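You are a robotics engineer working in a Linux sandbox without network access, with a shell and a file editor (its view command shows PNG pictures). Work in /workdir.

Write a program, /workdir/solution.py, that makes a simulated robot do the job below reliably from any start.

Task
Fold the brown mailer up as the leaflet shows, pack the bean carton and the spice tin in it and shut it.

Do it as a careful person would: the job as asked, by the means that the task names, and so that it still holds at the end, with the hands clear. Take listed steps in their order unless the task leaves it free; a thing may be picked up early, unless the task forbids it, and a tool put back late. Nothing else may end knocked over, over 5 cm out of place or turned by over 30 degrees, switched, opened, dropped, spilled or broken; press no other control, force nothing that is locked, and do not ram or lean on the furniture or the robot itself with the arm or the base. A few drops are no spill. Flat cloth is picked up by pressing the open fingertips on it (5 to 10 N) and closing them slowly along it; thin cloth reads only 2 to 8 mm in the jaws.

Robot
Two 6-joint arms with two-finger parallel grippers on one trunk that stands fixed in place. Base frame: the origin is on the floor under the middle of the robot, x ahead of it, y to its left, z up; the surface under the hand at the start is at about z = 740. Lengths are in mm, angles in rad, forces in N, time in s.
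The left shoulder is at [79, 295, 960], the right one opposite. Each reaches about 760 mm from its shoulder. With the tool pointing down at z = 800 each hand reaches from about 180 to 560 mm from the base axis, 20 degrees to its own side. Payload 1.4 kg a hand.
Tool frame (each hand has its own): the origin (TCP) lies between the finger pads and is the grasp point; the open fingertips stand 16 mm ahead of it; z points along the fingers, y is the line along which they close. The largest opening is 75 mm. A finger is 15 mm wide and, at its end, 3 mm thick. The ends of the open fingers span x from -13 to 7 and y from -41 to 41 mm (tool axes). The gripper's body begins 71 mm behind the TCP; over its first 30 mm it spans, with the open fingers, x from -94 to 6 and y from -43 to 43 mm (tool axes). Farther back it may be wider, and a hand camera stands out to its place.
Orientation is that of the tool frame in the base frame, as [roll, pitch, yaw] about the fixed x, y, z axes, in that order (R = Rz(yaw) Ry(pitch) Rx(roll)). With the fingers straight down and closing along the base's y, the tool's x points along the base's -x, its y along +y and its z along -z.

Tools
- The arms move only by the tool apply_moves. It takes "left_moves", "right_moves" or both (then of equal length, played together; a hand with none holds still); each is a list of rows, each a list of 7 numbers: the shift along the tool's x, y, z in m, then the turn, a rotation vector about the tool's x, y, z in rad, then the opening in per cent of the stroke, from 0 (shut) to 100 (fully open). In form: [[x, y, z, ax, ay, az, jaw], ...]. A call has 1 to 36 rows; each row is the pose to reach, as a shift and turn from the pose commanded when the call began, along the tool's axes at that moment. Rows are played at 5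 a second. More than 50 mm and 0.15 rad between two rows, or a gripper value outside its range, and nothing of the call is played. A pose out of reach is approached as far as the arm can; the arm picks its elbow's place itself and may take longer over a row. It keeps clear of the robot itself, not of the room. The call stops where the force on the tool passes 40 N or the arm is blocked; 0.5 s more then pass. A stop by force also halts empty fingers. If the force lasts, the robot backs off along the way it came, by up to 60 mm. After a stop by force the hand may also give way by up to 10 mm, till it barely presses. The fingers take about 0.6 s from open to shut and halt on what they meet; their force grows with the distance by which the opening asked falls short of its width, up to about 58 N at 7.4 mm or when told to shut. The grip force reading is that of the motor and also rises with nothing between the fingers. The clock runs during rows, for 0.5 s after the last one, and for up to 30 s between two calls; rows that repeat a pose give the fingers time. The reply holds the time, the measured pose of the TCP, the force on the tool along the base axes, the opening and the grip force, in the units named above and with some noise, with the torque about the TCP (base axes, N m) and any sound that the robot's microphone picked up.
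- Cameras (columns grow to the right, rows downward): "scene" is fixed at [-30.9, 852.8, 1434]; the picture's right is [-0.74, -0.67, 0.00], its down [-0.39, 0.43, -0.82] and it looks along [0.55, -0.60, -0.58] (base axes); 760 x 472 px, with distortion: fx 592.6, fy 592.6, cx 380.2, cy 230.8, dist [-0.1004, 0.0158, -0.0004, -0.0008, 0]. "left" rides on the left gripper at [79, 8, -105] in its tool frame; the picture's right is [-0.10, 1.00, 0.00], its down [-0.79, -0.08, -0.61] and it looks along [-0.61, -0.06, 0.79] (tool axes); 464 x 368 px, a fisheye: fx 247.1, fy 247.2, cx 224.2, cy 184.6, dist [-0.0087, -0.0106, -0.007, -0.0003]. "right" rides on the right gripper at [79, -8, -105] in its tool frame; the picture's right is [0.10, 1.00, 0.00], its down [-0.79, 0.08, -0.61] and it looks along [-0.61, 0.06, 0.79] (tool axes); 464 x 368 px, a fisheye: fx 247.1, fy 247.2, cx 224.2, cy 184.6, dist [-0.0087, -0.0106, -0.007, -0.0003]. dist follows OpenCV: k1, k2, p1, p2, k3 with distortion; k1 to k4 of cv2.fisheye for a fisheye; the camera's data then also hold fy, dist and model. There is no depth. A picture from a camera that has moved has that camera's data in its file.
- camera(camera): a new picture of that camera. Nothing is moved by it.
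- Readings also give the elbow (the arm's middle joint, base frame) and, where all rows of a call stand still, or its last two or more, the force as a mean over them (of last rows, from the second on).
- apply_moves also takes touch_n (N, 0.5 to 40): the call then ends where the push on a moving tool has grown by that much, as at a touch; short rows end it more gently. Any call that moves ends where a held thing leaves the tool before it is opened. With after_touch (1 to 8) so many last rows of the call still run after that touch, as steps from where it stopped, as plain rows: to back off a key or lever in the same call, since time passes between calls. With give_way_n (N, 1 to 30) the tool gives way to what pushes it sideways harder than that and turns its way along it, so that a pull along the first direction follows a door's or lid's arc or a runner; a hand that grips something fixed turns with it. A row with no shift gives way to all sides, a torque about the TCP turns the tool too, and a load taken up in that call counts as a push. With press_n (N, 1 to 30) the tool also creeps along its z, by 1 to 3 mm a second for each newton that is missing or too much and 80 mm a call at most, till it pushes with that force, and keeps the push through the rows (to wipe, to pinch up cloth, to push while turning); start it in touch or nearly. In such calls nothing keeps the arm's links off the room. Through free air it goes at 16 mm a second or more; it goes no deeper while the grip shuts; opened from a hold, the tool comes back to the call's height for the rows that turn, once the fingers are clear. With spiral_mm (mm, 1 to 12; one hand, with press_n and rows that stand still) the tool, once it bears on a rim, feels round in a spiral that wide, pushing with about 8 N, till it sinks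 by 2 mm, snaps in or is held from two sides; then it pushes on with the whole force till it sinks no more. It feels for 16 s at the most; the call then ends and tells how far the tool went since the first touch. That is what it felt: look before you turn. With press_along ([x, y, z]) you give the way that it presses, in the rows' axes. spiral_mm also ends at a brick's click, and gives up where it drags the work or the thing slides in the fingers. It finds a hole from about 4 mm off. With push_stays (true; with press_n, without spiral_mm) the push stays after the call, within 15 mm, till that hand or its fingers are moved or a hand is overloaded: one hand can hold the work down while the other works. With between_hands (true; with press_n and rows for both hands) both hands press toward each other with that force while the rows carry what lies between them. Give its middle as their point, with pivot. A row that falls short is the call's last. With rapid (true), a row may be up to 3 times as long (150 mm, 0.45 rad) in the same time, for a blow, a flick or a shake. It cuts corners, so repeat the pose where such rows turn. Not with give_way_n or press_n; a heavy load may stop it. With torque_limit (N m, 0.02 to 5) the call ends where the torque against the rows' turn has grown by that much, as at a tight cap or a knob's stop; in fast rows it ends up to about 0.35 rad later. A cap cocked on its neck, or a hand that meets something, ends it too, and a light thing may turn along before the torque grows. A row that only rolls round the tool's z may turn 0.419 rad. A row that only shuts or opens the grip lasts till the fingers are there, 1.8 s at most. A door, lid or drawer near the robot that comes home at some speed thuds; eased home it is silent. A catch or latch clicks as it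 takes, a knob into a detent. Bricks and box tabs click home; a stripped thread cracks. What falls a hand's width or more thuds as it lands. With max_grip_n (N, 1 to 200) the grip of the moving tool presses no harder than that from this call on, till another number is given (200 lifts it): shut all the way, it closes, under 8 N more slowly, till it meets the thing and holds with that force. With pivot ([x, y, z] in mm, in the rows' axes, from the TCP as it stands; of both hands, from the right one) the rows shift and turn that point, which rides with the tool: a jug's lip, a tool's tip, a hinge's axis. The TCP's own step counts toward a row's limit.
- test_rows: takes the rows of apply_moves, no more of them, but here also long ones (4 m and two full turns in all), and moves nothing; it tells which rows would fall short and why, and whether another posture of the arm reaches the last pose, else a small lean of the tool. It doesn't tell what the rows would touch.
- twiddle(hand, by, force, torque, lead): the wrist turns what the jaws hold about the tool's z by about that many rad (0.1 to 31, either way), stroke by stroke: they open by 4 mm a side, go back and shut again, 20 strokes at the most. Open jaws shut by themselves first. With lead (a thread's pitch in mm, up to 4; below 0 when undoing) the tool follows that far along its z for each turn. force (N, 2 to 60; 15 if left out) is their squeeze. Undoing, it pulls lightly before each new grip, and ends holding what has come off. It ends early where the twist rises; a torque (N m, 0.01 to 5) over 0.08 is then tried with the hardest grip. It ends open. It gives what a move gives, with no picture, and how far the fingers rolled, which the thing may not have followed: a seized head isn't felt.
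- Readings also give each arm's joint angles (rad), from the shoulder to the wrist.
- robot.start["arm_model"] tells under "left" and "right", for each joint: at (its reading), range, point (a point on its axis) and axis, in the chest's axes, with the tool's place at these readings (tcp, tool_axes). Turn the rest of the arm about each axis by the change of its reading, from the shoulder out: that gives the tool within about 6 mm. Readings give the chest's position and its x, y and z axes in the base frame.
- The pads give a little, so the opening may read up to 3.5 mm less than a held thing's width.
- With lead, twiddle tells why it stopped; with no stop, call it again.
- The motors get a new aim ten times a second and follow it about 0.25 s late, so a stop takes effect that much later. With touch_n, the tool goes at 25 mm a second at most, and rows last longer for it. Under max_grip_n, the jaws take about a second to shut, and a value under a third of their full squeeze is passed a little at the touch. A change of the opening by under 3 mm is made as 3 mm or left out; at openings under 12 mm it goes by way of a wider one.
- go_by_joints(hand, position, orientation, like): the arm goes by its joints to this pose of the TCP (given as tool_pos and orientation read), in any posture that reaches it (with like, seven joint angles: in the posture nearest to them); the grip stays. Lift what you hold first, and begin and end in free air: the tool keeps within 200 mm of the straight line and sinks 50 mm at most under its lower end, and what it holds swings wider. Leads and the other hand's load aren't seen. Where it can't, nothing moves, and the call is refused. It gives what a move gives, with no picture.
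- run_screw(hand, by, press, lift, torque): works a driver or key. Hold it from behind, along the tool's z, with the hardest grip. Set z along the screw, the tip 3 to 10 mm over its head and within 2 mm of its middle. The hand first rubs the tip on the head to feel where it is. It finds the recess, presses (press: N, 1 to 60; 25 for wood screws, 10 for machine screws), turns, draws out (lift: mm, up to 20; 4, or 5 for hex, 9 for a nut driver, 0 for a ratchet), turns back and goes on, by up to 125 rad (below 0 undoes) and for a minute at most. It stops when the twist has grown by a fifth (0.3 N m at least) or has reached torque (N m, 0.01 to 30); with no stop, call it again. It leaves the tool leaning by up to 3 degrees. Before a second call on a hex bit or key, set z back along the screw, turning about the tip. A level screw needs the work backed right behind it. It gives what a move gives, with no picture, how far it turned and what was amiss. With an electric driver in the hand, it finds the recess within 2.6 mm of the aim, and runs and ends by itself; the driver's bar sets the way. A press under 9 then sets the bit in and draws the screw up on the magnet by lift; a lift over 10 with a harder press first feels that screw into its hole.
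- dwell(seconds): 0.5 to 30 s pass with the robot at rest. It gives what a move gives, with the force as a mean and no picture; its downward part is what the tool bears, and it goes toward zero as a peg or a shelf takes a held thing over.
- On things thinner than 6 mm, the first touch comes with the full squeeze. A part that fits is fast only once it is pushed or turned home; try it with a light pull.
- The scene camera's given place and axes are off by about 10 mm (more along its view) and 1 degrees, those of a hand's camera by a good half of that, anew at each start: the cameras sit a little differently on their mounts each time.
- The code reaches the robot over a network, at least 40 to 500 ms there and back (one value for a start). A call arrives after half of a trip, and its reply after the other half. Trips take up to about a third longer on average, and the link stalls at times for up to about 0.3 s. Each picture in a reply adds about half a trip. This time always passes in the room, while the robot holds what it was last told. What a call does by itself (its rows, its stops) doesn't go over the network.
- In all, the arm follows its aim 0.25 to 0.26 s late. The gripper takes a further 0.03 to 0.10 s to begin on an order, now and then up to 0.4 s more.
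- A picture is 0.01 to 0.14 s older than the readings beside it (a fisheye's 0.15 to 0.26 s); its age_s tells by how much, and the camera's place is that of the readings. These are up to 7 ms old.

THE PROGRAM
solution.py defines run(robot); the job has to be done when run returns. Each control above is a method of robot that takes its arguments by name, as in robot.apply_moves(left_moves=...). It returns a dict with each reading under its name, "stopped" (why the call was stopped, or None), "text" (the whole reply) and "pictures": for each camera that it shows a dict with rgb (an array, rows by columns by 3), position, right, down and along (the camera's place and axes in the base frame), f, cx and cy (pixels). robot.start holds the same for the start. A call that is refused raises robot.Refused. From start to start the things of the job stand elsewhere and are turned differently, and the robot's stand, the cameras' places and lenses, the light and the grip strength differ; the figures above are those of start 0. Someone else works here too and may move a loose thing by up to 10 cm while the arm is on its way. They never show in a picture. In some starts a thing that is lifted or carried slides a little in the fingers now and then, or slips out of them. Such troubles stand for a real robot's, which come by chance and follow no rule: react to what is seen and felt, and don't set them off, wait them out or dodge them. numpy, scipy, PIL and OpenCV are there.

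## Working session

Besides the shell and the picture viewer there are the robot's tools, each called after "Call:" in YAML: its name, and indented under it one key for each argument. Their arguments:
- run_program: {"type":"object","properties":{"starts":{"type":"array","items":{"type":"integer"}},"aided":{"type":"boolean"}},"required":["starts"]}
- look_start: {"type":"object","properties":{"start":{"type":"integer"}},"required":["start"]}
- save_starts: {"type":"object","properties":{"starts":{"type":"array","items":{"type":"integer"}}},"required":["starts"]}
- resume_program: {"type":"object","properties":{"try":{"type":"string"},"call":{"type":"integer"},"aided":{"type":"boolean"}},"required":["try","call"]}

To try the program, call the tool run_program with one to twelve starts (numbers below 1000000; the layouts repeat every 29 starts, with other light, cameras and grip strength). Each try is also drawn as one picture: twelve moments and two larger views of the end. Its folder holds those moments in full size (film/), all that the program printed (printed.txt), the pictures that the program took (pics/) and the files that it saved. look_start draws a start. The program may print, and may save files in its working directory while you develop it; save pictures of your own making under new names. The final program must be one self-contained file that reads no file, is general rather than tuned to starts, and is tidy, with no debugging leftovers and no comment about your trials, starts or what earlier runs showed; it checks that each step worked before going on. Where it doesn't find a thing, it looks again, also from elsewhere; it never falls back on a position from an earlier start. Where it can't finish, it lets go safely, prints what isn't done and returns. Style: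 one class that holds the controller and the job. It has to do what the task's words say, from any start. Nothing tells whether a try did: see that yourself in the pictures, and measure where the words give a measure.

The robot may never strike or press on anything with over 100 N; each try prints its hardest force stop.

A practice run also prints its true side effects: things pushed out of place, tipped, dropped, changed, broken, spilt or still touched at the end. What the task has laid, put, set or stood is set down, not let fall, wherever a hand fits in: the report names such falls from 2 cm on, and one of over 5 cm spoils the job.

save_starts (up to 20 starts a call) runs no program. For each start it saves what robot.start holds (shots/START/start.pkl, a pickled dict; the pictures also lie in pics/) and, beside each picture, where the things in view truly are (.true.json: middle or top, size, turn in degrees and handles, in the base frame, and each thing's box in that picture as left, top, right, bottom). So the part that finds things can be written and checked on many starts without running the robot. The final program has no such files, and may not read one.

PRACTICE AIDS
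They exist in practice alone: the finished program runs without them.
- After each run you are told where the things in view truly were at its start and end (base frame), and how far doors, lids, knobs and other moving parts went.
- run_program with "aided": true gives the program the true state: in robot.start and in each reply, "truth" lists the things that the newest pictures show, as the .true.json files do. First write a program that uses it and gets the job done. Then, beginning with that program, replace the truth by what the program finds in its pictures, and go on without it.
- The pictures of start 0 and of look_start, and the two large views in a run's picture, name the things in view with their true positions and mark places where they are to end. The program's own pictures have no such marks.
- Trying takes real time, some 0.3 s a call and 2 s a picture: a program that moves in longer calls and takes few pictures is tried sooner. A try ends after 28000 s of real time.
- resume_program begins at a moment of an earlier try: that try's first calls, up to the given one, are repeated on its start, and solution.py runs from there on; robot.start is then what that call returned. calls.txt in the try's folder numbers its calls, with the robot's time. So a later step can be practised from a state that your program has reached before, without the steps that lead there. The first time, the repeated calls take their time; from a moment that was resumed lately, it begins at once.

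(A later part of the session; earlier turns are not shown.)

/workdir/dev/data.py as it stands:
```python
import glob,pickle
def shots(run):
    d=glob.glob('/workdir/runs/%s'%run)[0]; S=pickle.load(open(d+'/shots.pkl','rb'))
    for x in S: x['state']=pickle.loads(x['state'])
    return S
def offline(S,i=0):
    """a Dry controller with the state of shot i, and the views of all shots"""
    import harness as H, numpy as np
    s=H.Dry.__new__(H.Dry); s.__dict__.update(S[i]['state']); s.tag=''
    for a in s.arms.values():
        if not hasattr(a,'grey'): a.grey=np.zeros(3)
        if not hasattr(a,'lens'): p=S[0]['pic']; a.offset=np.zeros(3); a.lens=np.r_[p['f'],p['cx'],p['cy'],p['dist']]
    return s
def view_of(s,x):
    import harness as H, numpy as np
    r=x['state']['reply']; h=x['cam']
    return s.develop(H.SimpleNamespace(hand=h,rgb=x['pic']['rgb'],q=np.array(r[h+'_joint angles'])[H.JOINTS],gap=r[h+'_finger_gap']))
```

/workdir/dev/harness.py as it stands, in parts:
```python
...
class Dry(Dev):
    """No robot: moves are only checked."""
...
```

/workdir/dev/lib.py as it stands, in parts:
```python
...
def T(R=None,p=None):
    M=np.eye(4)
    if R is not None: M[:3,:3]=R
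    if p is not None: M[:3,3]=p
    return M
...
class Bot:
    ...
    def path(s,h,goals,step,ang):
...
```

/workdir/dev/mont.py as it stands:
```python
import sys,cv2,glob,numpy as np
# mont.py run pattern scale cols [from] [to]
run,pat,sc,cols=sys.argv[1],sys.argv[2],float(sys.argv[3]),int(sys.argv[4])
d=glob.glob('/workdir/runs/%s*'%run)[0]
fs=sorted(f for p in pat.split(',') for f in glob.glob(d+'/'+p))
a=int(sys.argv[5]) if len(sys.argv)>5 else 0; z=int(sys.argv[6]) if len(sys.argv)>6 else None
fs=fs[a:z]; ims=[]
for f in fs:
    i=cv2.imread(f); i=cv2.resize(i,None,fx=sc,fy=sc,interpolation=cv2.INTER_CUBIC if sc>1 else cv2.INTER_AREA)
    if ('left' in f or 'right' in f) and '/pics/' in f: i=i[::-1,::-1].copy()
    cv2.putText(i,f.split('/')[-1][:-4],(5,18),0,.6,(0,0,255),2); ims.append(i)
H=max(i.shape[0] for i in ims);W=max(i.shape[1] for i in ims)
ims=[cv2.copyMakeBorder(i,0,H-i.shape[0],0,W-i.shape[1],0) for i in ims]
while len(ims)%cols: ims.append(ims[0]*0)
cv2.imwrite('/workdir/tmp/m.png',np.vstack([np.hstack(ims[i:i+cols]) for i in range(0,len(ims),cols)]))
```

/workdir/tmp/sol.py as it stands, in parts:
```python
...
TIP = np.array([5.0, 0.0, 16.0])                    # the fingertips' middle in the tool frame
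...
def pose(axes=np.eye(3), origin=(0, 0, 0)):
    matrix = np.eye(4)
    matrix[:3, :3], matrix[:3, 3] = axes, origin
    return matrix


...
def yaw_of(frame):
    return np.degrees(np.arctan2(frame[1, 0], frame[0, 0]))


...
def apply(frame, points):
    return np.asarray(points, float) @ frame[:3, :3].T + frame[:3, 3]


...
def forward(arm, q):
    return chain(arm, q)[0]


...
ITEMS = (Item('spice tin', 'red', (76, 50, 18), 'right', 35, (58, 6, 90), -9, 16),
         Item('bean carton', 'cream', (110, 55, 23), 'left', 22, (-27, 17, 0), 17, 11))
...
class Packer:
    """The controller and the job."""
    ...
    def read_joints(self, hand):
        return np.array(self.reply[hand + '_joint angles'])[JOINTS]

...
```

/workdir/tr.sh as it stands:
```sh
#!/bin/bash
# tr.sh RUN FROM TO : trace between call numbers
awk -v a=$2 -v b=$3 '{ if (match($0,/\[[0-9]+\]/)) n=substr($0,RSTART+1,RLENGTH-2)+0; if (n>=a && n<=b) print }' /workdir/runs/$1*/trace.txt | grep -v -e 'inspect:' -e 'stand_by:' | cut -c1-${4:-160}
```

Call:
run_program:
  starts: [4,5,1,21,8,17]
  aided: true

```text
start 4: the program ran to its end; ended at 1529 s after 763 calls; force stops 4, the hardest at 51 N; side effects: none; picture: runs/132_start4/film.png
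truly, at the start (base frame, mm): brown mailer middle [310.0, -58.0, 741.0], turned -135.0 degrees; bean carton middle [241.0, 250.0, 751.0], turned -81.0 degrees; brown mailer inside top [312.0, -61.0, 743.0], turned -135.0 degrees; spice tin middle [321.0, -505.0, 749.0], turned 67.0 degrees; brown mailer front wall middle [242.0, 10.0, 741.0], turned to 0.0 degrees (shut 90.0, open 0.0); brown mailer right back ear middle [285.0, -215.0, 741.0], turned to 0.0 degrees (shut 90.0, open 0.0); brown mailer right lid wing middle [360.0, -276.0, 741.0], turned to 0.0 degrees (shut 90.0, open 0.0); brown mailer left front ear middle [334.0, 99.0, 741.0], turned to -0.0 degrees (shut 90.0, open 0.0); brown mailer right outer wall middle [212.0, -155.0, 741.0], turned to 0.0 degrees (shut 90.0, open 0.0); brown mailer right wall top middle [185.0, -181.0, 741.0], turned to 0.0 degrees (shut 90.0, open 0.0); brown mailer left outer wall middle [407.0, 39.0, 741.0], turned to 0.0 degrees (shut 90.0, open 0.0); brown mailer right inner wall middle [159.0, -207.0, 741.0], turned to 0.0 degrees (shut 90.0, open 0.0); brown mailer back wall middle [377.0, -126.0, 741.0], turned to -0.0 degrees (shut 90.0, open 0.0); brown mailer lid middle [443.0, -192.0, 741.0], turned to -0.0 degrees (shut 90.0, open 0.0); brown mailer right front ear middle [153.0, -81.0, 741.0], turned to -0.0 degrees (shut 90.0, open 0.0); brown mailer left wall top middle [434.0, 65.0, 741.0], turned to 0.0 degrees (shut 90.0, open 0.0)
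truly, at the end (base frame, mm): brown mailer middle [419.0, -7.0, 741.0], turned -88.0 degrees; bean carton middle [240.0, 249.0, 751.0], turned -83.0 degrees; brown mailer inside top [423.0, -7.0, 743.0], turned -88.0 degrees; spice tin middle [422.0, -61.0, 752.0], turned 2.0 degrees; brown mailer tuck flap middle [489.0, -4.0, 959.0], turned to -0.3 degrees (shut 90.0, open 0.0); brown mailer right lid wing middle [489.0, -122.0, 870.0], turned to 0.0 degrees (shut 90.0, open 0.0); brown mailer right wall top middle [423.0, -107.0, 810.0], turned to 90.2 degrees (shut 90.0, open 0.0); brown mailer lid middle [484.0, -4.0, 869.0], turned to -2.6 degrees (shut 90.0, open 0.0); brown mailer left lid wing middle [479.0, 113.0, 870.0], turned to 0.0 degrees (shut 90.0, open 0.0); brown mailer left wall top middle [414.0, 93.0, 810.0], turned to 78.6 degrees (shut 90.0, open 0.0); brown mailer right outer wall middle [423.0, -111.0, 776.0], turned to 89.6 degrees (shut 90.0, open 0.0); brown mailer right inner wall middle [423.0, -103.0, 776.0], turned to 89.2 degrees (shut 90.0, open 0.0); brown mailer left outer wall middle [414.0, 96.0, 776.0], turned to 89.7 degrees (shut 90.0, open 0.0); brown mailer left inner wall middle [414.0, 89.0, 777.0], turned to 100.6 degrees (shut 90.0, open 0.0); leaflet middle [605.0, 270.0, 873.0], turned -73.0 degrees; brown mailer front wall middle [357.0, -10.0, 775.0], turned to 89.5 degrees (shut 90.0, open 0.0)
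truly, parts that move: brown mailer front wall turns from 90 (shut) to 0 (open) degrees: 0 at the start, 0 to 155.7 on the way, 89.5 at the end; brown mailer right back ear turns from 90 (shut) to 0 (open) degrees: 0 at the start, -29 to 162.6 on the way, 89.5 at the end; brown mailer right lid wing turns from 90 (shut) to 0 (open) degrees: 0 at the start, 0 to 0 on the way, 0 at the end; brown mailer left front ear turns from 90 (shut) to 0 (open) degrees: -0 at the start, -59.9 to 147 on the way, 89.6 at the end; brown mailer right outer wall turns from 90 (shut) to 0 (open) degrees: 0 at the start, 0 to 90.4 on the way, 89.6 at the end; brown mailer right wall top turns from 90 (shut) to 0 (open) degrees: 0 at the start, 0 to 99.5 on the way, 90.2 at the end; brown mailer left outer wall turns from 90 (shut) to 0 (open) degrees: 0 at the start, 0 to 90.4 on the way, 89.7 at the end; brown mailer right inner wall turns from 90 (shut) to 0 (open) degrees: 0 at the start, -1 to 100.6 on the way, 89.2 at the end
Trouble: stopped in row 4 (left hand): the force on the tool passed its limit at 40 N (the readings are from after the stop); the commanded pose is now the measured one
Trouble: stopped in row 1 (left hand): the force on the tool passed its limit at 40 N (the readings are from after the stop); the commanded pose is now the measured one
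Trouble: stopped in row 1 (left hand): the force on the tool passed its limit at 51 N (the readings are from after the stop); the commanded pose is now the measured one
Trouble: stopped in row 1 (left hand): the force on the tool passed its limit at 44 N (the readings are from after the stop); the commanded pose is now the measured one
SNAG again and again: pack the bean carton
[]
[763] end | 419 -7 741 -88 front=90 bearR=90 fearL=90 outerR=90 topR=90 outerL=90 innerR=89 back=89 lid=-3 fearR=90 topL=79 innerL=101 bearL=90
0:57 0:116 1:151 2:189 3:236 4:278 5:317 6:342 7:377 8:411 9:450 9:481 10:527 11:563 12:610 13:635 14:674 14:703 14:732

start 5: the program ran to its end; ended at 1534 s after 831 calls; force stops 3, the hardest at 40 N; side effects: none; picture: runs/132_start5/film.png
truly, at the start (base frame, mm): brown mailer middle [339.0, -140.0, 741.0], turned -113.0 degrees; bean carton middle [251.0, 302.0, 751.0], turned 144.0 degrees; brown mailer inside top [342.0, -142.0, 743.0], turned -113.0 degrees; spice tin middle [360.0, -519.0, 749.0], turned -138.0 degrees; brown mailer right outer wall middle [284.0, -266.0, 741.0], turned to 0.0 degrees (shut 90.0, open 0.0); brown mailer right wall top middle [270.0, -301.0, 741.0], turned to 0.0 degrees (shut 90.0, open 0.0); brown mailer right inner wall middle [255.0, -334.0, 741.0], turned to 0.0 degrees (shut 90.0, open 0.0); brown mailer right back ear middle [375.0, -294.0, 741.0], turned to 0.0 degrees (shut 90.0, open 0.0); brown mailer right front ear middle [202.0, -220.0, 741.0], turned to -0.0 degrees (shut 90.0, open 0.0); brown mailer back wall middle [427.0, -178.0, 741.0], turned to -0.0 degrees (shut 90.0, open 0.0); brown mailer front wall middle [251.0, -102.0, 741.0], turned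 to 0.0 degrees (shut 90.0, open 0.0); brown mailer right lid wing middle [467.0, -323.0, 741.0], turned to 0.0 degrees (shut 90.0, open 0.0); brown mailer lid middle [513.0, -215.0, 741.0], turned to -0.0 degrees (shut 90.0, open 0.0); leaflet middle [658.0, 260.0, 873.0], turned -89.0 degrees; brown mailer left outer wall middle [393.0, -14.0, 741.0], turned to 0.0 degrees (shut 90.0, open 0.0); brown mailer left back ear middle [476.0, -60.0, 741.0], turned to 0.0 degrees (shut 90.0, open 0.0)
truly, at the end (base frame, mm): brown mailer middle [423.0, -6.0, 741.0], turned -89.0 degrees; bean carton middle [260.0, 293.0, 751.0], turned 117.0 degrees; brown mailer inside top [427.0, -6.0, 743.0], turned -89.0 degrees; spice tin middle [429.0, -60.0, 752.0], turned -179.0 degrees; brown mailer tuck flap middle [492.0, -5.0, 960.0], turned to -0.7 degrees (shut 90.0, open 0.0); brown mailer right lid wing middle [490.0, -122.0, 870.0], turned to 0.1 degrees (shut 90.0, open 0.0); brown mailer right wall top middle [425.0, -106.0, 810.0], turned to 85.8 degrees (shut 90.0, open 0.0); brown mailer lid middle [488.0, -5.0, 869.0], turned to -1.8 degrees (shut 90.0, open 0.0); brown mailer left lid wing middle [485.0, 113.0, 870.0], turned to 0.0 degrees (shut 90.0, open 0.0); brown mailer left wall top middle [421.0, 94.0, 810.0], turned to 78.0 degrees (shut 90.0, open 0.0); brown mailer right outer wall middle [425.0, -110.0, 776.0], turned to 89.6 degrees (shut 90.0, open 0.0); brown mailer right inner wall middle [425.0, -103.0, 777.0], turned to 93.5 degrees (shut 90.0, open 0.0); brown mailer left outer wall middle [421.0, 97.0, 776.0], turned to 89.7 degrees (shut 90.0, open 0.0); brown mailer left inner wall middle [421.0, 90.0, 777.0], turned to 101.3 degrees (shut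 90.0, open 0.0); brown mailer front wall middle [361.0, -8.0, 775.0], turned to 89.4 degrees (shut 90.0, open 0.0); brown mailer back wall middle [485.0, -5.0, 776.0], turned to 89.4 degrees (shut 90.0, open 0.0)
truly, parts that move: brown mailer right outer wall turns from 90 (shut) to 0 (open) degrees: 0 at the start, 0 to 90.4 on the way, 89.6 at the end; brown mailer right wall top turns from 90 (shut) to 0 (open) degrees: 0 at the start, 0 to 99.4 on the way, 85.8 at the end; brown mailer right inner wall turns from 90 (shut) to 0 (open) degrees: 0 at the start, -0.8 to 101.1 on the way, 93.5 at the end; brown mailer right back ear turns from 90 (shut) to 0 (open) degrees: 0 at the start, -28.8 to 163.7 on the way, 89.5 at the end; brown mailer right front ear turns from 90 (shut) to 0 (open) degrees: -0 at the start, -60.5 to 149.8 on the way, 89.5 at the end; brown mailer back wall turns from 90 (shut) to 0 (open) degrees: -0 at the start, -0 to 149.3 on the way, 89.4 at the end; brown mailer front wall turns from 90 (shut) to 0 (open) degrees: 0 at the start, 0 to 155.9 on the way, 89.4 at the end; brown mailer right lid wing turns from 90 (shut) to 0 (open) degrees: 0 at the start, 0 to 0.1 on the way, 0.1 at the end
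Trouble: the spice tin has slipped from the fingers
Trouble: stopped in row 1 (left hand): the force on the tool passed its limit at 40 N (the readings are from after the stop); the commanded pose is now the measured one
Trouble: stopped in row 1 (left hand): the force on the tool passed its limit at 40 N (the readings are from after the stop); the commanded pose is now the measured one
Trouble: stopped in row 1 (left hand): the force on the tool passed its limit at 40 N (the readings are from after the stop); the commanded pose is now the measured one
SNAG again and again: pack the bean carton
[]
[831] end | 423 -6 741 -89 outerR=90 topR=86 innerR=94 bearR=90 fearR=90 back=89 front=89 lid=-2 outerL=90 bearL=90 innerL=101 topL=78 fearL=90
0:57 0:117 0:153 1:216 2:254 3:301 4:343 5:380 6:405 7:440 8:474 9:514 10:562 11:600 12:645 13:670 14:728 14:773 14:802

start 1: the program ran to its end; ended at 786 s after 393 calls; force stops 0; side effects: none; picture: runs/132_start1/film.png
truly, at the start (base frame, mm): brown mailer middle [500.0, -110.0, 741.0], turned 6.0 degrees; bean carton middle [385.0, 253.0, 751.0], turned -91.0 degrees; brown mailer inside top [500.0, -106.0, 743.0], turned 6.0 degrees; spice tin middle [363.0, -505.0, 749.0], turned -159.0 degrees; brown mailer left front ear middle [383.0, -217.0, 741.0], turned to -0.0 degrees (shut 90.0, open 0.0); brown mailer left lid wing middle [363.0, 66.0, 741.0], turned to 0.0 degrees (shut 90.0, open 0.0); brown mailer left wall top middle [326.0, -129.0, 741.0], turned to 0.0 degrees (shut 90.0, open 0.0); brown mailer left outer wall middle [363.0, -125.0, 741.0], turned to 0.0 degrees (shut 90.0, open 0.0); brown mailer left inner wall middle [290.0, -133.0, 741.0], turned to 0.0 degrees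 (shut 90.0, open 0.0); brown mailer left back ear middle [363.0, -30.0, 741.0], turned to 0.0 degrees (shut 90.0, open 0.0); brown mailer front wall middle [510.0, -205.0, 741.0], turned to 0.0 degrees (shut 90.0, open 0.0); brown mailer lid middle [480.0, 78.0, 741.0], turned to -0.0 degrees (shut 90.0, open 0.0); brown mailer tuck flap middle [471.0, 168.0, 741.0], turned to -0.0 degrees (shut 90.0, open 0.0); brown mailer back wall middle [490.0, -15.0, 741.0], turned to -0.0 degrees (shut 90.0, open 0.0); brown mailer right front ear middle [637.0, -190.0, 741.0], turned to -0.0 degrees (shut 90.0, open 0.0); brown mailer right outer wall middle [637.0, -96.0, 741.0], turned to 0.0 degrees (shut 90.0, open 0.0)
truly, at the end (base frame, mm): brown mailer middle [423.0, -40.0, 741.0], turned 1.0 degrees; bean carton middle [261.0, 451.0, 751.0], turned -61.0 degrees; brown mailer inside top [423.0, -36.0, 743.0], turned 1.0 degrees; spice tin middle [363.0, -505.0, 749.0], turned -159.0 degrees; brown mailer tuck flap middle [422.0, 48.0, 958.0], turned to -1.2 degrees (shut 90.0, open 0.0); brown mailer left lid wing middle [305.0, 35.0, 869.0], turned to -0.0 degrees (shut 90.0, open 0.0); brown mailer left front ear middle [300.0, -117.0, 774.0], turned to -29.1 degrees (shut 90.0, open 0.0); brown mailer lid middle [422.0, 36.0, 869.0], turned to -1.8 degrees (shut 90.0, open 0.0); brown mailer front wall middle [424.0, -102.0, 775.0], turned to 88.7 degrees (shut 90.0, open 0.0); brown mailer left back ear middle [295.0, 29.0, 774.0], turned to -10.9 degrees (shut 90.0, open 0.0); brown mailer right lid wing middle [540.0, 37.0, 869.0], turned to 0.0 degrees (shut 90.0, open 0.0); brown mailer left outer wall middle [286.0, -41.0, 742.0], turned to 0.0 degrees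 (shut 90.0, open 0.0); brown mailer right front ear middle [548.0, -115.0, 774.0], turned to -29.1 degrees (shut 90.0, open 0.0); brown mailer back wall middle [422.0, 25.0, 776.0], turned to 84.3 degrees (shut 90.0, open 0.0); brown mailer left wall top middle [248.0, -42.0, 742.0], turned to -0.0 degrees (shut 90.0, open 0.0); brown mailer left inner wall middle [211.0, -42.0, 742.0], turned to -0.0 degrees (shut 90.0, open 0.0)
truly, parts that move: brown mailer left front ear turns from 90 (shut) to 0 (open) degrees: -0 at the start, -61.7 to -0 on the way, -29.1 at the end; brown mailer left lid wing turns from 90 (shut) to 0 (open) degrees: 0 at the start, 0 to 0 on the way, -0 at the end; brown mailer left wall top turns from 90 (shut) to 0 (open) degrees: 0 at the start, 0 to 0 on the way, -0 at the end; brown mailer left outer wall turns from 90 (shut) to 0 (open) degrees: 0 at the start, 0 to 1.9 on the way, 0 at the end; brown mailer left inner wall turns from 90 (shut) to 0 (open) degrees: 0 at the start, 0 to 0 on the way, -0 at the end; brown mailer left back ear turns from 90 (shut) to 0 (open) degrees: 0 at the start, -27.5 to 0 on the way, -10.9 at the end; brown mailer front wall turns from 90 (shut) to 0 (open) degrees: 0 at the start, 0 to 156.3 on the way, 88.7 at the end; brown mailer lid turns from 90 (shut) to 0 (open) degrees: -0 at the start, -30.1 to 49.7 on the way, -1.8 at the end
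Trouble: a pose is out of reach
Trouble: a pose is out of reach
Trouble: a pose is out of reach
SNAG again and again: turn the mailer
[]
[393] end | 423 -40 741 1 fearL=-29 bearL=-11 front=89 lid=-2 tuck=-1 back=84 fearR=-29 bearR=-11
0:57 1:118 1:157 2:197 3:243 4:285 5:324 5:347 5:370

start 21: the program ran to its end; ended at 1228 s after 670 calls; force stops 0; side effects: none; picture: runs/132_start21/film.png
truly, at the start (base frame, mm): brown mailer middle [308.0, -117.0, 741.0], turned -77.0 degrees; bean carton middle [401.0, 372.0, 751.0], turned 126.0 degrees; brown mailer inside top [312.0, -116.0, 743.0], turned -77.0 degrees; spice tin middle [344.0, -510.0, 749.0], turned 125.0 degrees; brown mailer right inner wall middle [356.0, -323.0, 741.0], turned to 0.0 degrees (shut 90.0, open 0.0); brown mailer right front ear middle [245.0, -263.0, 741.0], turned to -0.0 degrees (shut 90.0, open 0.0); brown mailer right wall top middle [347.0, -288.0, 741.0], turned to 0.0 degrees (shut 90.0, open 0.0); brown mailer right outer wall middle [339.0, -251.0, 741.0], turned to 0.0 degrees (shut 90.0, open 0.0); brown mailer left inner wall middle [261.0, 89.0, 741.0], turned to 0.0 degrees (shut 90.0, open 0.0); leaflet middle [660.0, 287.0, 873.0], turned -72.0 degrees; brown mailer left wall top middle [269.0, 53.0, 741.0], turned to 0.0 degrees (shut 90.0, open 0.0); brown mailer right back ear middle [429.0, -220.0, 741.0], turned to 0.0 degrees (shut 90.0, open 0.0); brown mailer front wall middle [215.0, -138.0, 741.0], turned to 0.0 degrees (shut 90.0, open 0.0)
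truly, at the end (base frame, mm): brown mailer middle [462.0, 41.0, 741.0], turned -97.0 degrees; bean carton middle [379.0, 452.0, 751.0], turned -174.0 degrees; brown mailer inside top [465.0, 40.0, 743.0], turned -97.0 degrees; spice tin middle [372.0, -580.0, 749.0], turned 124.0 degrees; brown mailer right lid wing middle [522.0, -85.0, 869.0], turned to 0.0 degrees (shut 90.0, open 0.0); brown mailer left wall top middle [479.0, 185.0, 798.0], turned to 48.6 degrees (shut 90.0, open 0.0); brown mailer tuck flap middle [546.0, 30.0, 958.0], turned to 0.9 degrees (shut 90.0, open 0.0); brown mailer left inner wall middle [475.0, 152.0, 809.0], turned to 66.4 degrees (shut 90.0, open 0.0); brown mailer left front ear middle [437.0, 147.0, 776.0], turned to 82.9 degrees (shut 90.0, open 0.0); brown mailer left outer wall middle [476.0, 165.0, 768.0], turned to 50.8 degrees (shut 90.0, open 0.0); brown mailer left lid wing middle [550.0, 148.0, 869.0], turned to 0.0 degrees (shut 90.0, open 0.0); brown mailer right front ear middle [412.0, -59.0, 776.0], turned to 80.5 degrees (shut 90.0, open 0.0); brown mailer lid middle [536.0, 32.0, 869.0], turned to -1.7 degrees (shut 90.0, open 0.0); brown mailer right back ear middle [487.0, -62.0, 777.0], turned to 92.6 degrees (shut 90.0, open 0.0); brown mailer left back ear middle [510.0, 137.0, 777.0], turned to 86.5 degrees (shut 90.0, open 0.0); brown mailer right inner wall middle [437.0, -170.0, 742.0], turned to 0.1 degrees (shut 90.0, open 0.0)
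truly, parts that move: brown mailer right inner wall turns from 90 (shut) to 0 (open) degrees: 0 at the start, 0 to 0.2 on the way, 0.1 at the end; brown mailer right front ear turns from 90 (shut) to 0 (open) degrees: -0 at the start, -61.7 to 147.3 on the way, 80.5 at the end; brown mailer right wall top turns from 90 (shut) to 0 (open) degrees: 0 at the start, -0.2 to 0.1 on the way, -0.1 at the end; brown mailer right outer wall turns from 90 (shut) to 0 (open) degrees: 0 at the start, 0 to 2.1 on the way, 0 at the end; brown mailer left inner wall turns from 90 (shut) to 0 (open) degrees: 0 at the start, -0.8 to 122.5 on the way, 66.4 at the end; brown mailer left wall top turns from 90 (shut) to 0 (open) degrees: 0 at the start, 0 to 93.6 on the way, 48.6 at the end; brown mailer right back ear turns from 90 (shut) to 0 (open) degrees: 0 at the start, -26.3 to 171 on the way, 92.6 at the end; brown mailer front wall turns from 90 (shut) to 0 (open) degrees: 0 at the start, 0 to 156.3 on the way, 85 at the end
SNAG again and again: roll the left wall in
[]
[670] end | 462 41 741 -97 fearR=80 innerL=66 topL=49 bearR=93 front=85 back=85 lid=-2 fearL=83 outerL=51 bearL=86
0:57 0:135 0:174 1:208 2:248 3:296 4:337 5:375 6:400 7:435 8:469 9:508 9:563 9:617

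start 8: the program ran to its end; ended at 1725 s after 746 calls; force stops 3, the hardest at 41 N; side effects: none; picture: runs/132_start8/film.png
truly, at the start (base frame, mm): brown mailer middle [312.0, -36.0, 741.0], turned -122.0 degrees; bean carton middle [300.0, 313.0, 751.0], turned 116.0 degrees; brown mailer inside top [315.0, -38.0, 743.0], turned -122.0 degrees; spice tin middle [247.0, -379.0, 749.0], turned -42.0 degrees; brown mailer right back ear middle [323.0, -194.0, 741.0], turned to 0.0 degrees (shut 90.0, open 0.0); brown mailer right lid wing middle [410.0, -237.0, 741.0], turned to 0.0 degrees (shut 90.0, open 0.0); brown mailer left front ear middle [300.0, 122.0, 741.0], turned to -0.0 degrees (shut 90.0, open 0.0); brown mailer right outer wall middle [238.0, -153.0, 741.0], turned to 0.0 degrees (shut 90.0, open 0.0); brown mailer left outer wall middle [385.0, 80.0, 741.0], turned to 0.0 degrees (shut 90.0, open 0.0); brown mailer right wall top middle [218.0, -184.0, 741.0], turned to 0.0 degrees (shut 90.0, open 0.0); brown mailer left wall top middle [405.0, 112.0, 741.0], turned to 0.0 degrees (shut 90.0, open 0.0); brown mailer back wall middle [393.0, -87.0, 741.0], turned to -0.0 degrees (shut 90.0, open 0.0); brown mailer left inner wall middle [425.0, 143.0, 741.0], turned to 0.0 degrees (shut 90.0, open 0.0); brown mailer right inner wall middle [199.0, -215.0, 741.0], turned to 0.0 degrees (shut 90.0, open 0.0); brown mailer lid middle [472.0, -137.0, 741.0], turned to -0.0 degrees (shut 90.0, open 0.0); brown mailer front wall middle [231.0, 14.0, 741.0], turned to 0.0 degrees (shut 90.0, open 0.0)
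truly, at the end (base frame, mm): brown mailer middle [421.0, -8.0, 741.0], turned -88.0 degrees; bean carton middle [257.0, 313.0, 751.0], turned 85.0 degrees; brown mailer inside top [425.0, -7.0, 743.0], turned -88.0 degrees; spice tin middle [424.0, -62.0, 752.0], turned 3.0 degrees; brown mailer tuck flap middle [487.0, -5.0, 960.0], turned to -0.1 degrees (shut 90.0, open 0.0); brown mailer right lid wing middle [488.0, -123.0, 870.0], turned to 0.1 degrees (shut 90.0, open 0.0); brown mailer right wall top middle [424.0, -108.0, 810.0], turned to 90.0 degrees (shut 90.0, open 0.0); brown mailer lid middle [485.0, -6.0, 869.0], turned to -0.9 degrees (shut 90.0, open 0.0); brown mailer left lid wing middle [481.0, 112.0, 870.0], turned to 0.1 degrees (shut 90.0, open 0.0); brown mailer left wall top middle [418.0, 93.0, 810.0], turned to 78.4 degrees (shut 90.0, open 0.0); brown mailer right outer wall middle [424.0, -111.0, 776.0], turned to 89.6 degrees (shut 90.0, open 0.0); brown mailer right inner wall middle [424.0, -104.0, 776.0], turned to 89.4 degrees (shut 90.0, open 0.0); brown mailer left outer wall middle [418.0, 96.0, 776.0], turned to 89.7 degrees (shut 90.0, open 0.0); brown mailer left inner wall middle [418.0, 89.0, 777.0], turned to 100.9 degrees (shut 90.0, open 0.0); brown mailer front wall middle [359.0, -9.0, 775.0], turned to 89.5 degrees (shut 90.0, open 0.0); brown mailer back wall middle [483.0, -6.0, 776.0], turned to 89.5 degrees (shut 90.0, open 0.0)
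truly, parts that move: brown mailer right back ear turns from 90 (shut) to 0 (open) degrees: 0 at the start, -29.9 to 163.6 on the way, 89.5 at the end; brown mailer right lid wing turns from 90 (shut) to 0 (open) degrees: 0 at the start, 0 to 0.1 on the way, 0.1 at the end; brown mailer left front ear turns from 90 (shut) to 0 (open) degrees: -0 at the start, -66.7 to 151.5 on the way, 89.6 at the end; brown mailer right outer wall turns from 90 (shut) to 0 (open) degrees: 0 at the start, 0 to 90.4 on the way, 89.6 at the end; brown mailer left outer wall turns from 90 (shut) to 0 (open) degrees: 0 at the start, 0 to 90.5 on the way, 89.7 at the end; brown mailer right wall top turns from 90 (shut) to 0 (open) degrees: 0 at the start, 0 to 99.5 on the way, 90 at the end; brown mailer left wall top turns from 90 (shut) to 0 (open) degrees: 0 at the start, 0 to 79.7 on the way, 78.4 at the end; brown mailer back wall turns from 90 (shut) to 0 (open) degrees: -0 at the start, -0 to 149.4 on the way, 89.5 at the end
Trouble: stopped in row 1 (left hand): the force on the tool passed its limit at 40 N (the readings are from after the stop); the commanded pose is now the measured one
Trouble: stopped in row 1 (left hand): the force on the tool passed its limit at 41 N (the readings are from after the stop); the commanded pose is now the measured one
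Trouble: stopped in row 1 (left hand): the force on the tool passed its limit at 40 N (the readings are from after the stop); the commanded pose is now the measured one
SNAG again and again: pack the bean carton
[]
[746] end | 421 -8 741 -88 bearR=90 fearL=90 outerR=90 outerL=90 topR=90 topL=78 back=90 innerL=101 innerR=89 front=90 bearL=90 fearR=90
0:57 0:133 1:168 2:207 3:254 4:296 5:334 6:359 7:394 8:429 9:469 10:515 11:552 12:597 13:622 14:659 14:688 14:717

start 17: the program ran to its end; ended at 1723 s after 863 calls; force stops 0; side effects: none; picture: runs/132_start17/film.png
truly, at the start (base frame, mm): brown mailer middle [471.0, -203.0, 741.0], turned -112.0 degrees; bean carton middle [567.0, 212.0, 751.0], turned -148.0 degrees; brown mailer inside top [475.0, -204.0, 743.0], turned -112.0 degrees; spice tin middle [514.0, -451.0, 749.0], turned 66.0 degrees; brown mailer right inner wall middle [392.0, -399.0, 741.0], turned to 0.0 degrees (shut 90.0, open 0.0); brown mailer right wall top middle [406.0, -365.0, 741.0], turned to 0.0 degrees (shut 90.0, open 0.0); brown mailer right outer wall middle [420.0, -330.0, 741.0], turned to 0.0 degrees (shut 90.0, open 0.0); brown mailer right front ear middle [336.0, -285.0, 741.0], turned to -0.0 degrees (shut 90.0, open 0.0); brown mailer right back ear middle [511.0, -356.0, 741.0], turned to 0.0 degrees (shut 90.0, open 0.0); brown mailer right lid wing middle [603.0, -383.0, 741.0], turned to 0.0 degrees (shut 90.0, open 0.0)
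truly, at the end (base frame, mm): brown mailer right wall top middle [412.0, -109.0, 810.0], turned to 90.1 degrees (shut 90.0, open 0.0); brown mailer right lid wing middle [411.0, -102.0, 786.0], turned to 89.0 degrees (shut 90.0, open 0.0); brown mailer lid middle [407.0, -9.0, 812.0], turned to 86.8 degrees (shut 90.0, open 0.0); brown mailer right outer wall middle [412.0, -113.0, 776.0], turned to 89.6 degrees (shut 90.0, open 0.0); brown mailer left wall top middle [402.0, 91.0, 810.0], turned to 79.8 degrees (shut 90.0, open 0.0); brown mailer tuck flap middle [348.0, -12.0, 783.0], turned to 92.7 degrees (shut 90.0, open 0.0); brown mailer front wall middle [345.0, -13.0, 775.0], turned to 89.3 degrees (shut 90.0, open 0.0); brown mailer left outer wall middle [402.0, 94.0, 776.0], turned to 89.7 degrees (shut 90.0, open 0.0); brown mailer left lid wing middle [401.0, 83.0, 786.0], turned to 89.1 degrees (shut 90.0, open 0.0)
truly, parts that move: brown mailer right inner wall turns from 90 (shut) to 0 (open) degrees: 0 at the start, -1.1 to 107.2 on the way, 89.3 at the end; brown mailer right wall top turns from 90 (shut) to 0 (open) degrees: 0 at the start, -0.2 to 99.8 on the way, 90.1 at the end; brown mailer right outer wall turns from 90 (shut) to 0 (open) degrees: 0 at the start, -0.2 to 90.4 on the way, 89.6 at the end; brown mailer right front ear turns from 90 (shut) to 0 (open) degrees: -0 at the start, -57.6 to 153 on the way, 89.5 at the end; brown mailer right back ear turns from 90 (shut) to 0 (open) degrees: 0 at the start, -26.1 to 162.5 on the way, 89.6 at the end; brown mailer right lid wing turns from 90 (shut) to 0 (open) degrees: 0 at the start, 0 to 164 on the way, 89 at the end; brown mailer front wall turns from 90 (shut) to 0 (open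) degrees: 0 at the start, 0 to 155.1 on the way, 89.3 at the end; brown mailer back wall turns from 90 (shut) to 0 (open) degrees: -0 at the start, -0 to 148 on the way, 91.1 at the end
[863] end | 407 -9 741 -87 innerR=89 topR=90 outerR=90 fearR=90 bearR=90 wingR=89 front=89 back=91 fearL=90 outerL=90 lid=87 bearL=90 innerL=100 topL=80 wingL=89 tuck=93
0:57 0:136 1:171 2:209 3:257 4:300 5:340 6:365 7:400 8:434 9:474 10:522 11:558 12:602 13:627 14:664 15:705 16:731 17:800 18:825
```

```bash
cd /workdir; for s in 4 8 17; do echo "--- $s"; awk '/^== 9/{p=1} /^== 10/{p=0} p' runs/132_start$s/trace.txt | grep -v -e 'J4 lim' -e '| $' -e '   land' -e 'inspect:' -e 'stand_by:' -e ' pin:' -e '^     !'| cut -c1-140; done
```

```text
--- 4
== 9 roll the left wall in [450]
  [459] ['stopped in row 4 (left hand): the force on the tool passed its limit at 40 N (the readings are from after the stop); the commanded
SNAG stopped in row 4 (left hand): the force on the tool passed its limit at 40 N (the readings fold_side_wall:1609 roll_side:1271
== 9 roll the left wall in [481]
[491] roll_side:1272 l(122 -10 81.0) F(2 -2 2) g57.8/0 | front=83 fearL=87 outerL=77 topL=27 innerL=6
[492] roll_side:1273 l(89 -11 63.2) F(-1 -1 1) g55.1/1 | fearL=89 outerL=89 topL=70 innerL=12 bearL=97
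[493] roll_side:1274 l(84 -8 49.5) F(2 -1 2) g48.9/1 | topL=56 innerL=66 bearL=93
  [494] ['stopped in row 7 (left hand): the held thing left the tool; the commanded pose is now the measured one']
[494] roll_side:1275 l(88 -6 24.8) F(1 -2 4) g34.8/4 | topL=48 innerL=104 bearL=89
[495] roll_side:1276 l(93 -4 24.9) F(-1 -0 0) g24.3/15 | 431 -90 741 -87 innerL=113
[496] roll_side:1277 l(96 -5 24.5) F(-4 0 1) g18.6/16 | back=80 topL=51 innerL=116
[497] roll_side:1278 l(97 -4 25.7) F(-3 1 -0) g17.8/1 | innerL=120
[499] press_tabs:1284 l(100 28 23.8) F(0 -2 3) g8.6/19 | back=82 topL=59
[501] press_tabs:1290 l(100 29 20.3) F(2 -4 13) g10.0/2 | topL=64 innerL=115
[502] press_tabs:1290 l(100 30 20.7) F(3 -5 17) g10.0/3 | topL=68 innerL=112
[503] press_tabs:1290 l(100 30 20.8) F(3 -5 20) g10.0/3 | topL=71 innerL=108
[504] press_tabs:1290 l(98 29 20.8) F(3 -3 20) g10.0/2 | topL=76 innerL=104
  [505] ['heard: click, click']
[505] press_tabs:1290 l(98 29 20.6) F(6 -4 20) g10.0/3 | back=84 topL=80 innerL=100
[506] press_tabs:1291 l(100 28 21.4) F(-0 -2 1) g10.0/2 | front=88 back=88
--- 8
== 9 roll the left wall in [469]
[480] roll_side:1272 l(121 -10 87.1) F(2 -0 3) g57.8/0 | fearL=87 outerL=75 topL=28 innerL=9
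[481] roll_side:1273 l(87 -11 70.3) F(0 0 1) g54.7/1 | fearL=89 outerL=89 topL=60 innerL=15
[482] roll_side:1274 l(86 -10 55.6) F(1 -2 4) g48.6/0 | fearL=92 outerL=90 topL=63 innerL=52 bearL=96
[483] roll_side:1275 l(91 -8 23.2) F(-1 -1 5) g35.0/1 | fearL=89 outerL=89 topL=54 innerL=99 bearL=89
[484] roll_side:1276 l(95 -7 23.5) F(0 0 0) g19.8/16 | back=80 innerL=114
[485] roll_side:1277 l(100 -6 24.0) F(-2 1 -0) g10.6/10 | topL=56 innerL=121
[486] roll_side:1278 l(98 -6 24.4) F(-1 0 -1) g17.5/1 | topL=52 innerL=118
[488] press_tabs:1284 l(102 23 20.9) F(0 -3 4) g10.3/3 | 442 0 741 -91 topL=58 back=82 innerL=120
[489] press_tabs:1290 l(102 25 18.6) F(2 -9 16) g10.3/2 | 443 0 741 -91 topL=63 innerL=116
  [490] ['stopped in row 1 (left hand): the held thing left the tool; the commanded pose is now the measured one']
[491] press_tabs:1290 l(101 27 19.7) F(-0 -5 14) g10.3/2 | topL=69 innerL=110
[492] press_tabs:1290 l(100 27 19.3) F(2 -5 16) g10.3/2 | topL=74 innerL=105
  [493] ['heard: click, click']
[493] press_tabs:1290 l(100 27 19.4) F(2 -6 18) g10.3/2 | topL=80 back=84 innerL=100
[494] press_tabs:1291 l(101 26 19.0) F(1 -3 2) g10.3/1 | back=88 front=88
--- 17
== 9 roll the left wall in [474]
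[484] roll_side:1271 l(223 -12 2.2) F(-0 1 -2) | outerL=4
[485] roll_side:1272 l(121 -11 86.8) F(2 0 1) g57.8/0 | fearL=86 outerL=76 innerL=7 topL=26
[486] roll_side:1273 l(87 -13 70.3) F(-1 2 1) g55.0/1 | fearL=91 outerL=89 bearL=95 innerL=12 topL=60
[487] roll_side:1274 l(85 -12 56.1) F(1 -3 4) g49.0/1 | fearL=105 outerL=92 bearL=100 innerL=65 topL=50
  [488] ['stopped in row 7 (left hand): the held thing left the tool; the commanded pose is now the measured one']
[488] roll_side:1275 l(86 -6 31.8) F(1 -3 7) g37.0/10 | fearL=89 outerL=89 bearL=89 innerL=107 topL=38
[489] roll_side:1276 l(90 -6 30.0) F(0 -5 15) g30.8/22 | innerL=113
[490] roll_side:1277 l(92 -5 29.5) F(-2 -5 13) g27.8/23 | topL=41
[491] roll_side:1278 l(95 -5 28.8) F(-0 -5 13) g20.0/25 | back=79 innerL=116 topL=47
[492] press_tabs:1283 l(96 16 19.1) F(-1 -7 8) g18.5/11 | 441 2 741 -94 topL=54
  [493] ['stopped in row 3 (left hand): the held thing left the tool; the commanded pose is now the measured one']
[494] press_tabs:1284 l(100 18 17.9) F(-1 -4 9) g9.8/6 | 442 2 741 -94 front=82 back=82 innerL=121 topL=58
[495] press_tabs:1290 l(100 19 17.3) F(3 -12 23) g9.5/5 | innerL=119 topL=61
[496] press_tabs:1290 l(100 20 19.6) F(2 -5 16) g9.5/6 | innerL=116 topL=64
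[497] press_tabs:1290 l(99 20 18.2) F(5 -11 26) g9.8/6 | innerL=112 topL=68
[498] press_tabs:1290 l(98 21 20.4) F(2 -2 16) g9.8/7 | 443 2 741 -94 innerL=110 topL=70
[499] press_tabs:1290 l(98 21 19.5) F(4 -7 26) g10.0/8 | innerL=105 topL=75
  [500] ['heard: click, click']
[500] press_tabs:1290 l(96 21 20.2) F(2 0 18) g10.0/8 | front=84 back=84 innerL=101 topL=80
[501] press_tabs:1291 l(100 22 18.5) F(2 -9 7) g9.8/7 | 441 2 741 -93 front=88 back=88
```

```bash
cd /workdir; ./tr.sh 132_start4 411 462 200 | grep -v -e '   land' | tail -32; grep -n '^45[6-9]\|^ *45[6-9]' runs/132_start4/calls.txt | cut -c1-300
```

```text
[411] track | 
== 8 lift the left wall [411]
[412] pin:877 r(-38 -11 48.8) F(0 -0 1) | 
[417] pin:878 r(-39 -14 -0.2) F(-1 -3 21) | 
[418] pin:878 r(-39 -12 0.6) F(-1 -4 17) | 
[419] pry:1143 l(254 -11 22.9) F(-0 -0 2) | 
[425] pry:1147 l(255 -10 0.6) F(1 -1 -2) | 
[426] pry:1147 l(250 -11 1.3) F(2 -3 1) | 
[427] pry:1147 l(249 -12 0.0) F(3 -3 6) | 
[428] pry:1147 l(246 -11 0.2) F(2 -2 1) | 
[429] pry:1149 l(241 -11 0.2) F(8 -5 7) | 
[430] pry:1158 l(196 -8 88.9) F(2 -0 -1) | outerL=18 topL=37 innerL=14
[431] pry:1159 l(254 -11 93.0) F(-2 2 -1) | outerL=2 topL=14 innerL=-1
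[432] unpin:887 r(-36 -10 22.0) F(-0 1 -1) | 
[450] track | 
== 9 roll the left wall in [450]
[451] pin:877 r(-40 -10 49.2) F(1 -0 2) | 
[456] pin:878 r(-41 -13 -0.4) F(-2 -4 26) | 430 -90 741 -87 
[457] pin:878 r(-41 -13 0.2) F(-2 -5 20) | 
[458] roll_side:1270 l(261 -10 29.1) F(1 -2 2) | 
  [459] ['stopped in row 4 (left hand): the force on the tool passed its limit at 40 N (the readings are from after the stop); the commanded']
[459] roll_side:1271 l(258 -11 4.1) F(-0 -0 -1) | 
SNAG stopped in row 4 (left hand): the force on the tool passed its limit at 40 N (the readings fold_side_wall:1609 roll_side:1271
[460] withdraw:826 l(259 -14 2.2) F(-1 1 2) | 
[461] withdraw:827 l(299 -31 42.2) F(-1 1 -1) | 
[462] withdraw:826 r(-40 -11 2.6) F(-1 -2 7) | 
456:456 922.6 s apply_moves
457:457 923.8 s apply_moves
458:458 928.6 s apply_moves
459:459 931.5 s apply_moves
```

```bash
cd /workdir; ./tr.sh 132_start4 674 700 200 ; ./tr.sh 132_start8 659 685 200; echo; ./tr.sh 132_start1 324 346 200; python dev/mont.py 132_start8 'film/*' 0.6 3 9 12
```

```text
[674] track | 
== 14 pack the bean carton [674]
[676] pick:1332 l(-265 -173 63.7) F(-1 2 -1) g74.8/0 | 
     ! l near-robot 162@[-263 -170  60.]
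[677] pick:1333 l(-264 -172 63.8) F(-0 2 -0) g74.8/0 | 
[680] pick:1342 l(-256 -181 36.3) F(-1 -1 -0) g74.8/0 | 
     ! l near-robot 167@[-254 -170  35.]
  [681] ['stopped in row 1 (left hand): the force on the tool passed its limit at 40 N (the readings are from after the stop); the commanded']
SNAG stopped in row 1 (left hand): the force on the tool passed its limit at 40 N (the readings pack:1619 pick:1343 land:81 land:854
[682] withdraw:826 r(324 -115 199.9) F(-0 0 1) g74.8/0 | 
[683] withdraw:827 r(323 -114 264.0) F(-0 -3 -1) g74.8/0 | 
[684] withdraw:826 l(-257 -182 19.9) F(0 0 1) g74.8/0 | 
     ! l near-robot 172@[-259 -178  21.]
[685] withdraw:827 l(-274 -180 82.3) F(-0 -0 -1) g74.8/0 | 
     ! l near-robot 160@[-277 -179  83.]
[659] track | 
== 14 pack the bean carton [659]
[661] pick:1332 l(-328 -157 62.2) F(0 2 0) g74.5/0 | 
[662] pick:1333 l(-328 -157 62.2) F(-0 2 0) g74.5/0 | 
[665] pick:1342 l(-327 -167 37.5) F(-1 1 2) g74.5/0 | 
  [666] ['stopped in row 1 (left hand): the force on the tool passed its limit at 40 N (the readings are from after the stop); the commanded']
SNAG stopped in row 1 (left hand): the force on the tool passed its limit at 40 N (the readings pack:1619 pick:1343 land:81 land:854
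[667] withdraw:826 r(321 -117 198.6) F(-0 -0 1) g74.9/0 | 
[668] withdraw:827 r(321 -120 264.5) F(-0 -1 -1) g74.9/0 | 
[669] withdraw:826 l(-327 -167 21.2) F(-0 -1 1) g74.5/0 | 
[670] withdraw:827 l(-308 -168 84.7) F(-0 0 -1) g74.5/0 | 

[324] track | 
== 5 turn the mailer [324]
[326] carry:1225 l(30 -54 107.0) F(-2 -1 -1) g35.9/0 | 
     ! l J4 lim 1@[-28 -66 112.]
[326] carry:1226 l(30 -54 107.0) F(-2 -1 -1) g35.9/0 | 
     ! l J3 lim 0@[-28 -66 65.]
SNAG a pose is out of reach move_box:1579 carry:1226 command:54 command:666
[327] withdraw:826 l(31 -51 108.1) F(0 1 -0) g56.0/0 | 
     ! l J4 lim 7@[-34 -57 107.]
[327] withdraw:827 l(31 -51 108.1) F(0 1 -0) g56.0/0 | 
     ! l J4 lim 5@[-38 -58 128.]
[328] withdraw:826 r(118 -285 198.3) F(-1 -0 0) g74.9/0 | 
[329] withdraw:827 r(117 -285 264.8) F(2 -0 -1) g74.9/0 | 
     ! r J4 lim 8@[-118 -288 243.]
     ! l J4 lim 6@[-35 -51 125.]
[340] track | 
== 5 turn the mailer [340]
[342] carry:1225 r(23 -62 112.3) F(1 3 0) g36.0/0 | 
[343] carry:1226 r(24 -61 41.1) F(1 -1 1) g36.0/0 | 
[344] carry:1227 r(22 -62 40.2) F(1 1 1) g2.5/22 | 411 -40 742 -179 tilt 1 back=83
[345] carry:1234 r(39 -19 43.7) F(2 2 0) g2.5/22 | 430 3 744 -90 tilt 2 
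     ! r cam-lid -18@[ 46 -29 43.] r cam-wingR -13@[ 47 -31 43.]
[346] carry:1236 r(24 -63 39.3) F(0 -0 1) g35.5/0 | 430 3 741 -90 
```

```bash
cd /workdir; cat > tmp/a.py <<'E'
import sys; sys.path.insert(0,'/workdir/dev')
from harness import *
from data import *
np.set_printoptions(precision=1,suppress=True)
for run,n in (('132_start4',680),('132_start8',665),('132_start5',734)):
    st=pickle.load(open('/workdir/runs/%s/states.pkl'%run,'rb'))
    ks=sorted(k for k in st if k!='maps' and n-2<=k<=n+3)
    for k in ks:
        s=Dry.__new__(Dry); s.__dict__.update(pickle.loads(st[k]))
        a=s.arms['left']; T=pose(origin=a.shift)@forward(a,Packer.read_joints(s,'left')+a.bias)
        p=s.places[ITEMS[1]]; t=s.truth['bean carton']
        print(run,k,'tip',apply(T,TIP),'q',np.degrees(Packer.read_joints(s,'left')),'z',T[:3,2].round(2),'y',T[:3,1].round(2),'F',s.reply['left_wrist_force'],'place',None if p is None else (p[:2,3],round(yaw_of(p))),t['centre'],t['yaw'])
print(np.degrees(a.limits.T))
E
cd tmp; python a.py; ls /workdir/runs/132_start8/pics | tail -12
```

```text
132_start4 678 tip [238.1 253.  803.8] q [  9.5  -9.3 150.7  33.5  70.7 -71.9] z [ 0.1 -0.4 -0.9] y [ 1.   0.1 -0. ] F [1.3, 0.8, 0.4] place (array([240.3, 250.2]), 99) [241.0, 250.0, 751.0] -81.0
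132_start4 679 tip [238.1 253.  803.8] q [  9.5  -9.3 150.7  33.5  70.7 -71.9] z [ 0.1 -0.4 -0.9] y [ 1.   0.1 -0. ] F [1.3, 0.8, 0.4] place (array([240.5, 240.4]), 98) [241.0, 250.0, 751.0] -81.0
132_start4 680 tip [229.1 244.6 776.3] q [ 12.5  -2.9 153.7  25.3  70.8 -69.7] z [ 0.  -0.4 -0.9] y [ 1.   0.1 -0. ] F [-0.8, 0.6, -0.2] place (array([240.5, 240.4]), 98) [241.0, 250.0, 751.0] -81.0
132_start4 681 tip [235.5 245.  761. ] q [ 12.9   1.3 155.   18.6  71.8 -69.3] z [ 0.  -0.3 -0.9] y [ 1.   0.1 -0. ] F [-0.2, 0.6, -1.9] place (array([240.5, 240.4]), 98) [242.0, 250.0, 751.0] -83.0
132_start4 682 tip [231.6 245.9 760.8] q [ 12.6   1.4 155.   19.5  71.5 -69.4] z [ 0.  -0.3 -0.9] y [ 1.   0.1 -0. ] F [-1.7, -1.0, 0.4] place (array([240.5, 240.4]), 98) [242.0, 250.0, 751.0] -83.0
132_start4 683 tip [231.6 245.9 760.8] q [ 12.6   1.4 155.   19.5  71.5 -69.4] z [ 0.  -0.3 -0.9] y [ 1.   0.1 -0. ] F [-1.1, 0.0, 0.5] place (array([240.5, 240.4]), 98) [242.0, 250.0, 751.0] -83.0
132_start8 663 tip [254.9 316.2 802.2] q [  2.8  -6.  148.3  36.3 112.4  89.4] z [ 0.   0.4 -0.9] y [-1.   0.1  0. ] F [1.7, 0.8, -0.4] place (array([257.3, 313.5]), 86) [256.0, 312.0, 751.0] 85.0
132_start8 664 tip [254.9 316.2 802.2] q [  2.8  -6.  148.3  36.3 112.4  89.4] z [ 0.   0.4 -0.9] y [-1.   0.1  0. ] F [1.7, 0.8, -0.4] place (array([254.9, 311.2]), 85) [256.0, 312.0, 751.0] 85.0
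132_start8 665 tip [244.5 315.  777.5] q [  3.4  -1.4 151.8  29.6 112.4  88.1] z [-0.   0.4 -0.9] y [-1.   0.1  0. ] F [0.7, 0.7, 1.8] place (array([254.9, 311.2]), 85) [256.0, 312.0, 751.0] 85.0
132_start8 666 tip [248.4 314.6 762.2] q [  3.6   2.6 153.1  23.6 112.6  88. ] z [ 0.   0.4 -0.9] y [-1.   0.1  0. ] F [-0.2, 0.6, -1.2] place (array([254.9, 311.2]), 85) [259.0, 312.0, 751.0] 85.0
132_start8 667 tip [246.1 314.2 762.3] q [  3.8   2.6 153.1  24.1 112.6  88. ] z [ 0.   0.4 -0.9] y [-1.   0.1  0. ] F [-0.6, 0.6, -0.1] place (array([254.9, 311.2]), 85) [258.0, 312.0, 751.0] 85.0
132_start8 668 tip [246.1 314.2 762.3] q [  3.8   2.6 153.1  24.1 112.6  88. ] z [ 0.   0.4 -0.9] y [-1.   0.1  0. ] F [0.0, 0.3, -0.2] place (array([254.9, 311.2]), 85) [258.0, 312.0, 751.0] 85.0
132_start5 732 tip [246.7 307.  802.4] q [ 11.   17.2 129.1  46.9  96.9 -27. ] z [-0.2  0.1 -1. ] y [0.6 0.8 0. ] F [0.6, 0.2, 0.6] place (array([247.8, 303.8]), 144) [251.0, 302.0, 751.0] 144.0
132_start5 733 tip [244.5 309.1 779.7] q [ 10.6  21.4 130.5  42.   96.9 -27.4] z [-0.2  0.1 -1. ] y [ 0.6  0.8 -0. ] F [-0.2, -0.5, 1.1] place (array([247.8, 303.8]), 144) [251.0, 302.0, 751.0] 144.0
132_start5 734 tip [243.9 308.6 752.2] q [ 10.8  26.7 131.8  35.5  96.9 -27.4] z [-0.2  0.1 -1. ] y [ 0.6  0.8 -0. ] F [0.4, 0.0, 0.9] place (array([247.8, 303.8]), 144) [251.0, 302.0, 751.0] 144.0
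132_start5 735 tip [246.2 308.2 745.7] q [ 10.8  27.5 132.3  33.3  96.9 -27.4] z [-0.2  0.1 -1. ] y [0.6 0.8 0. ] F [0.1, 0.3, 1.4] place (array([247.8, 303.8]), 144) [251.0, 302.0, 751.0] 144.0
132_start5 736 tip [245.3 308.5 742.9] q [ 10.7  28.  132.5  32.6  96.9 -27.4] z [-0.2  0.1 -1. ] y [0.6 0.8 0. ] F [0.3, -0.7, 2.0] place (array([247.8, 303.8]), 144) [251.0, 302.0, 751.0] 144.0
132_start5 737 tip [244.6 308.5 739.5] q [ 10.8  28.2 132.7  32.3  96.9 -27.4] z [-0.2  0.1 -1. ] y [0.6 0.8 0. ] F [1.2, -1.0, 6.7] place (array([247.8, 303.8]), 144) [251.0, 302.0, 751.0] 144.0
[[-148.  -88.    2.  -88.    2. -118.]
 [ 173.  118.  175.   88.  178.  118.]]
782_right.json
782_right.png
787_left.json
787_left.png
798_left.json
798_left.png
802_left.json
802_left.png
807_right.json
807_right.png
811_right.json
811_right.png
```

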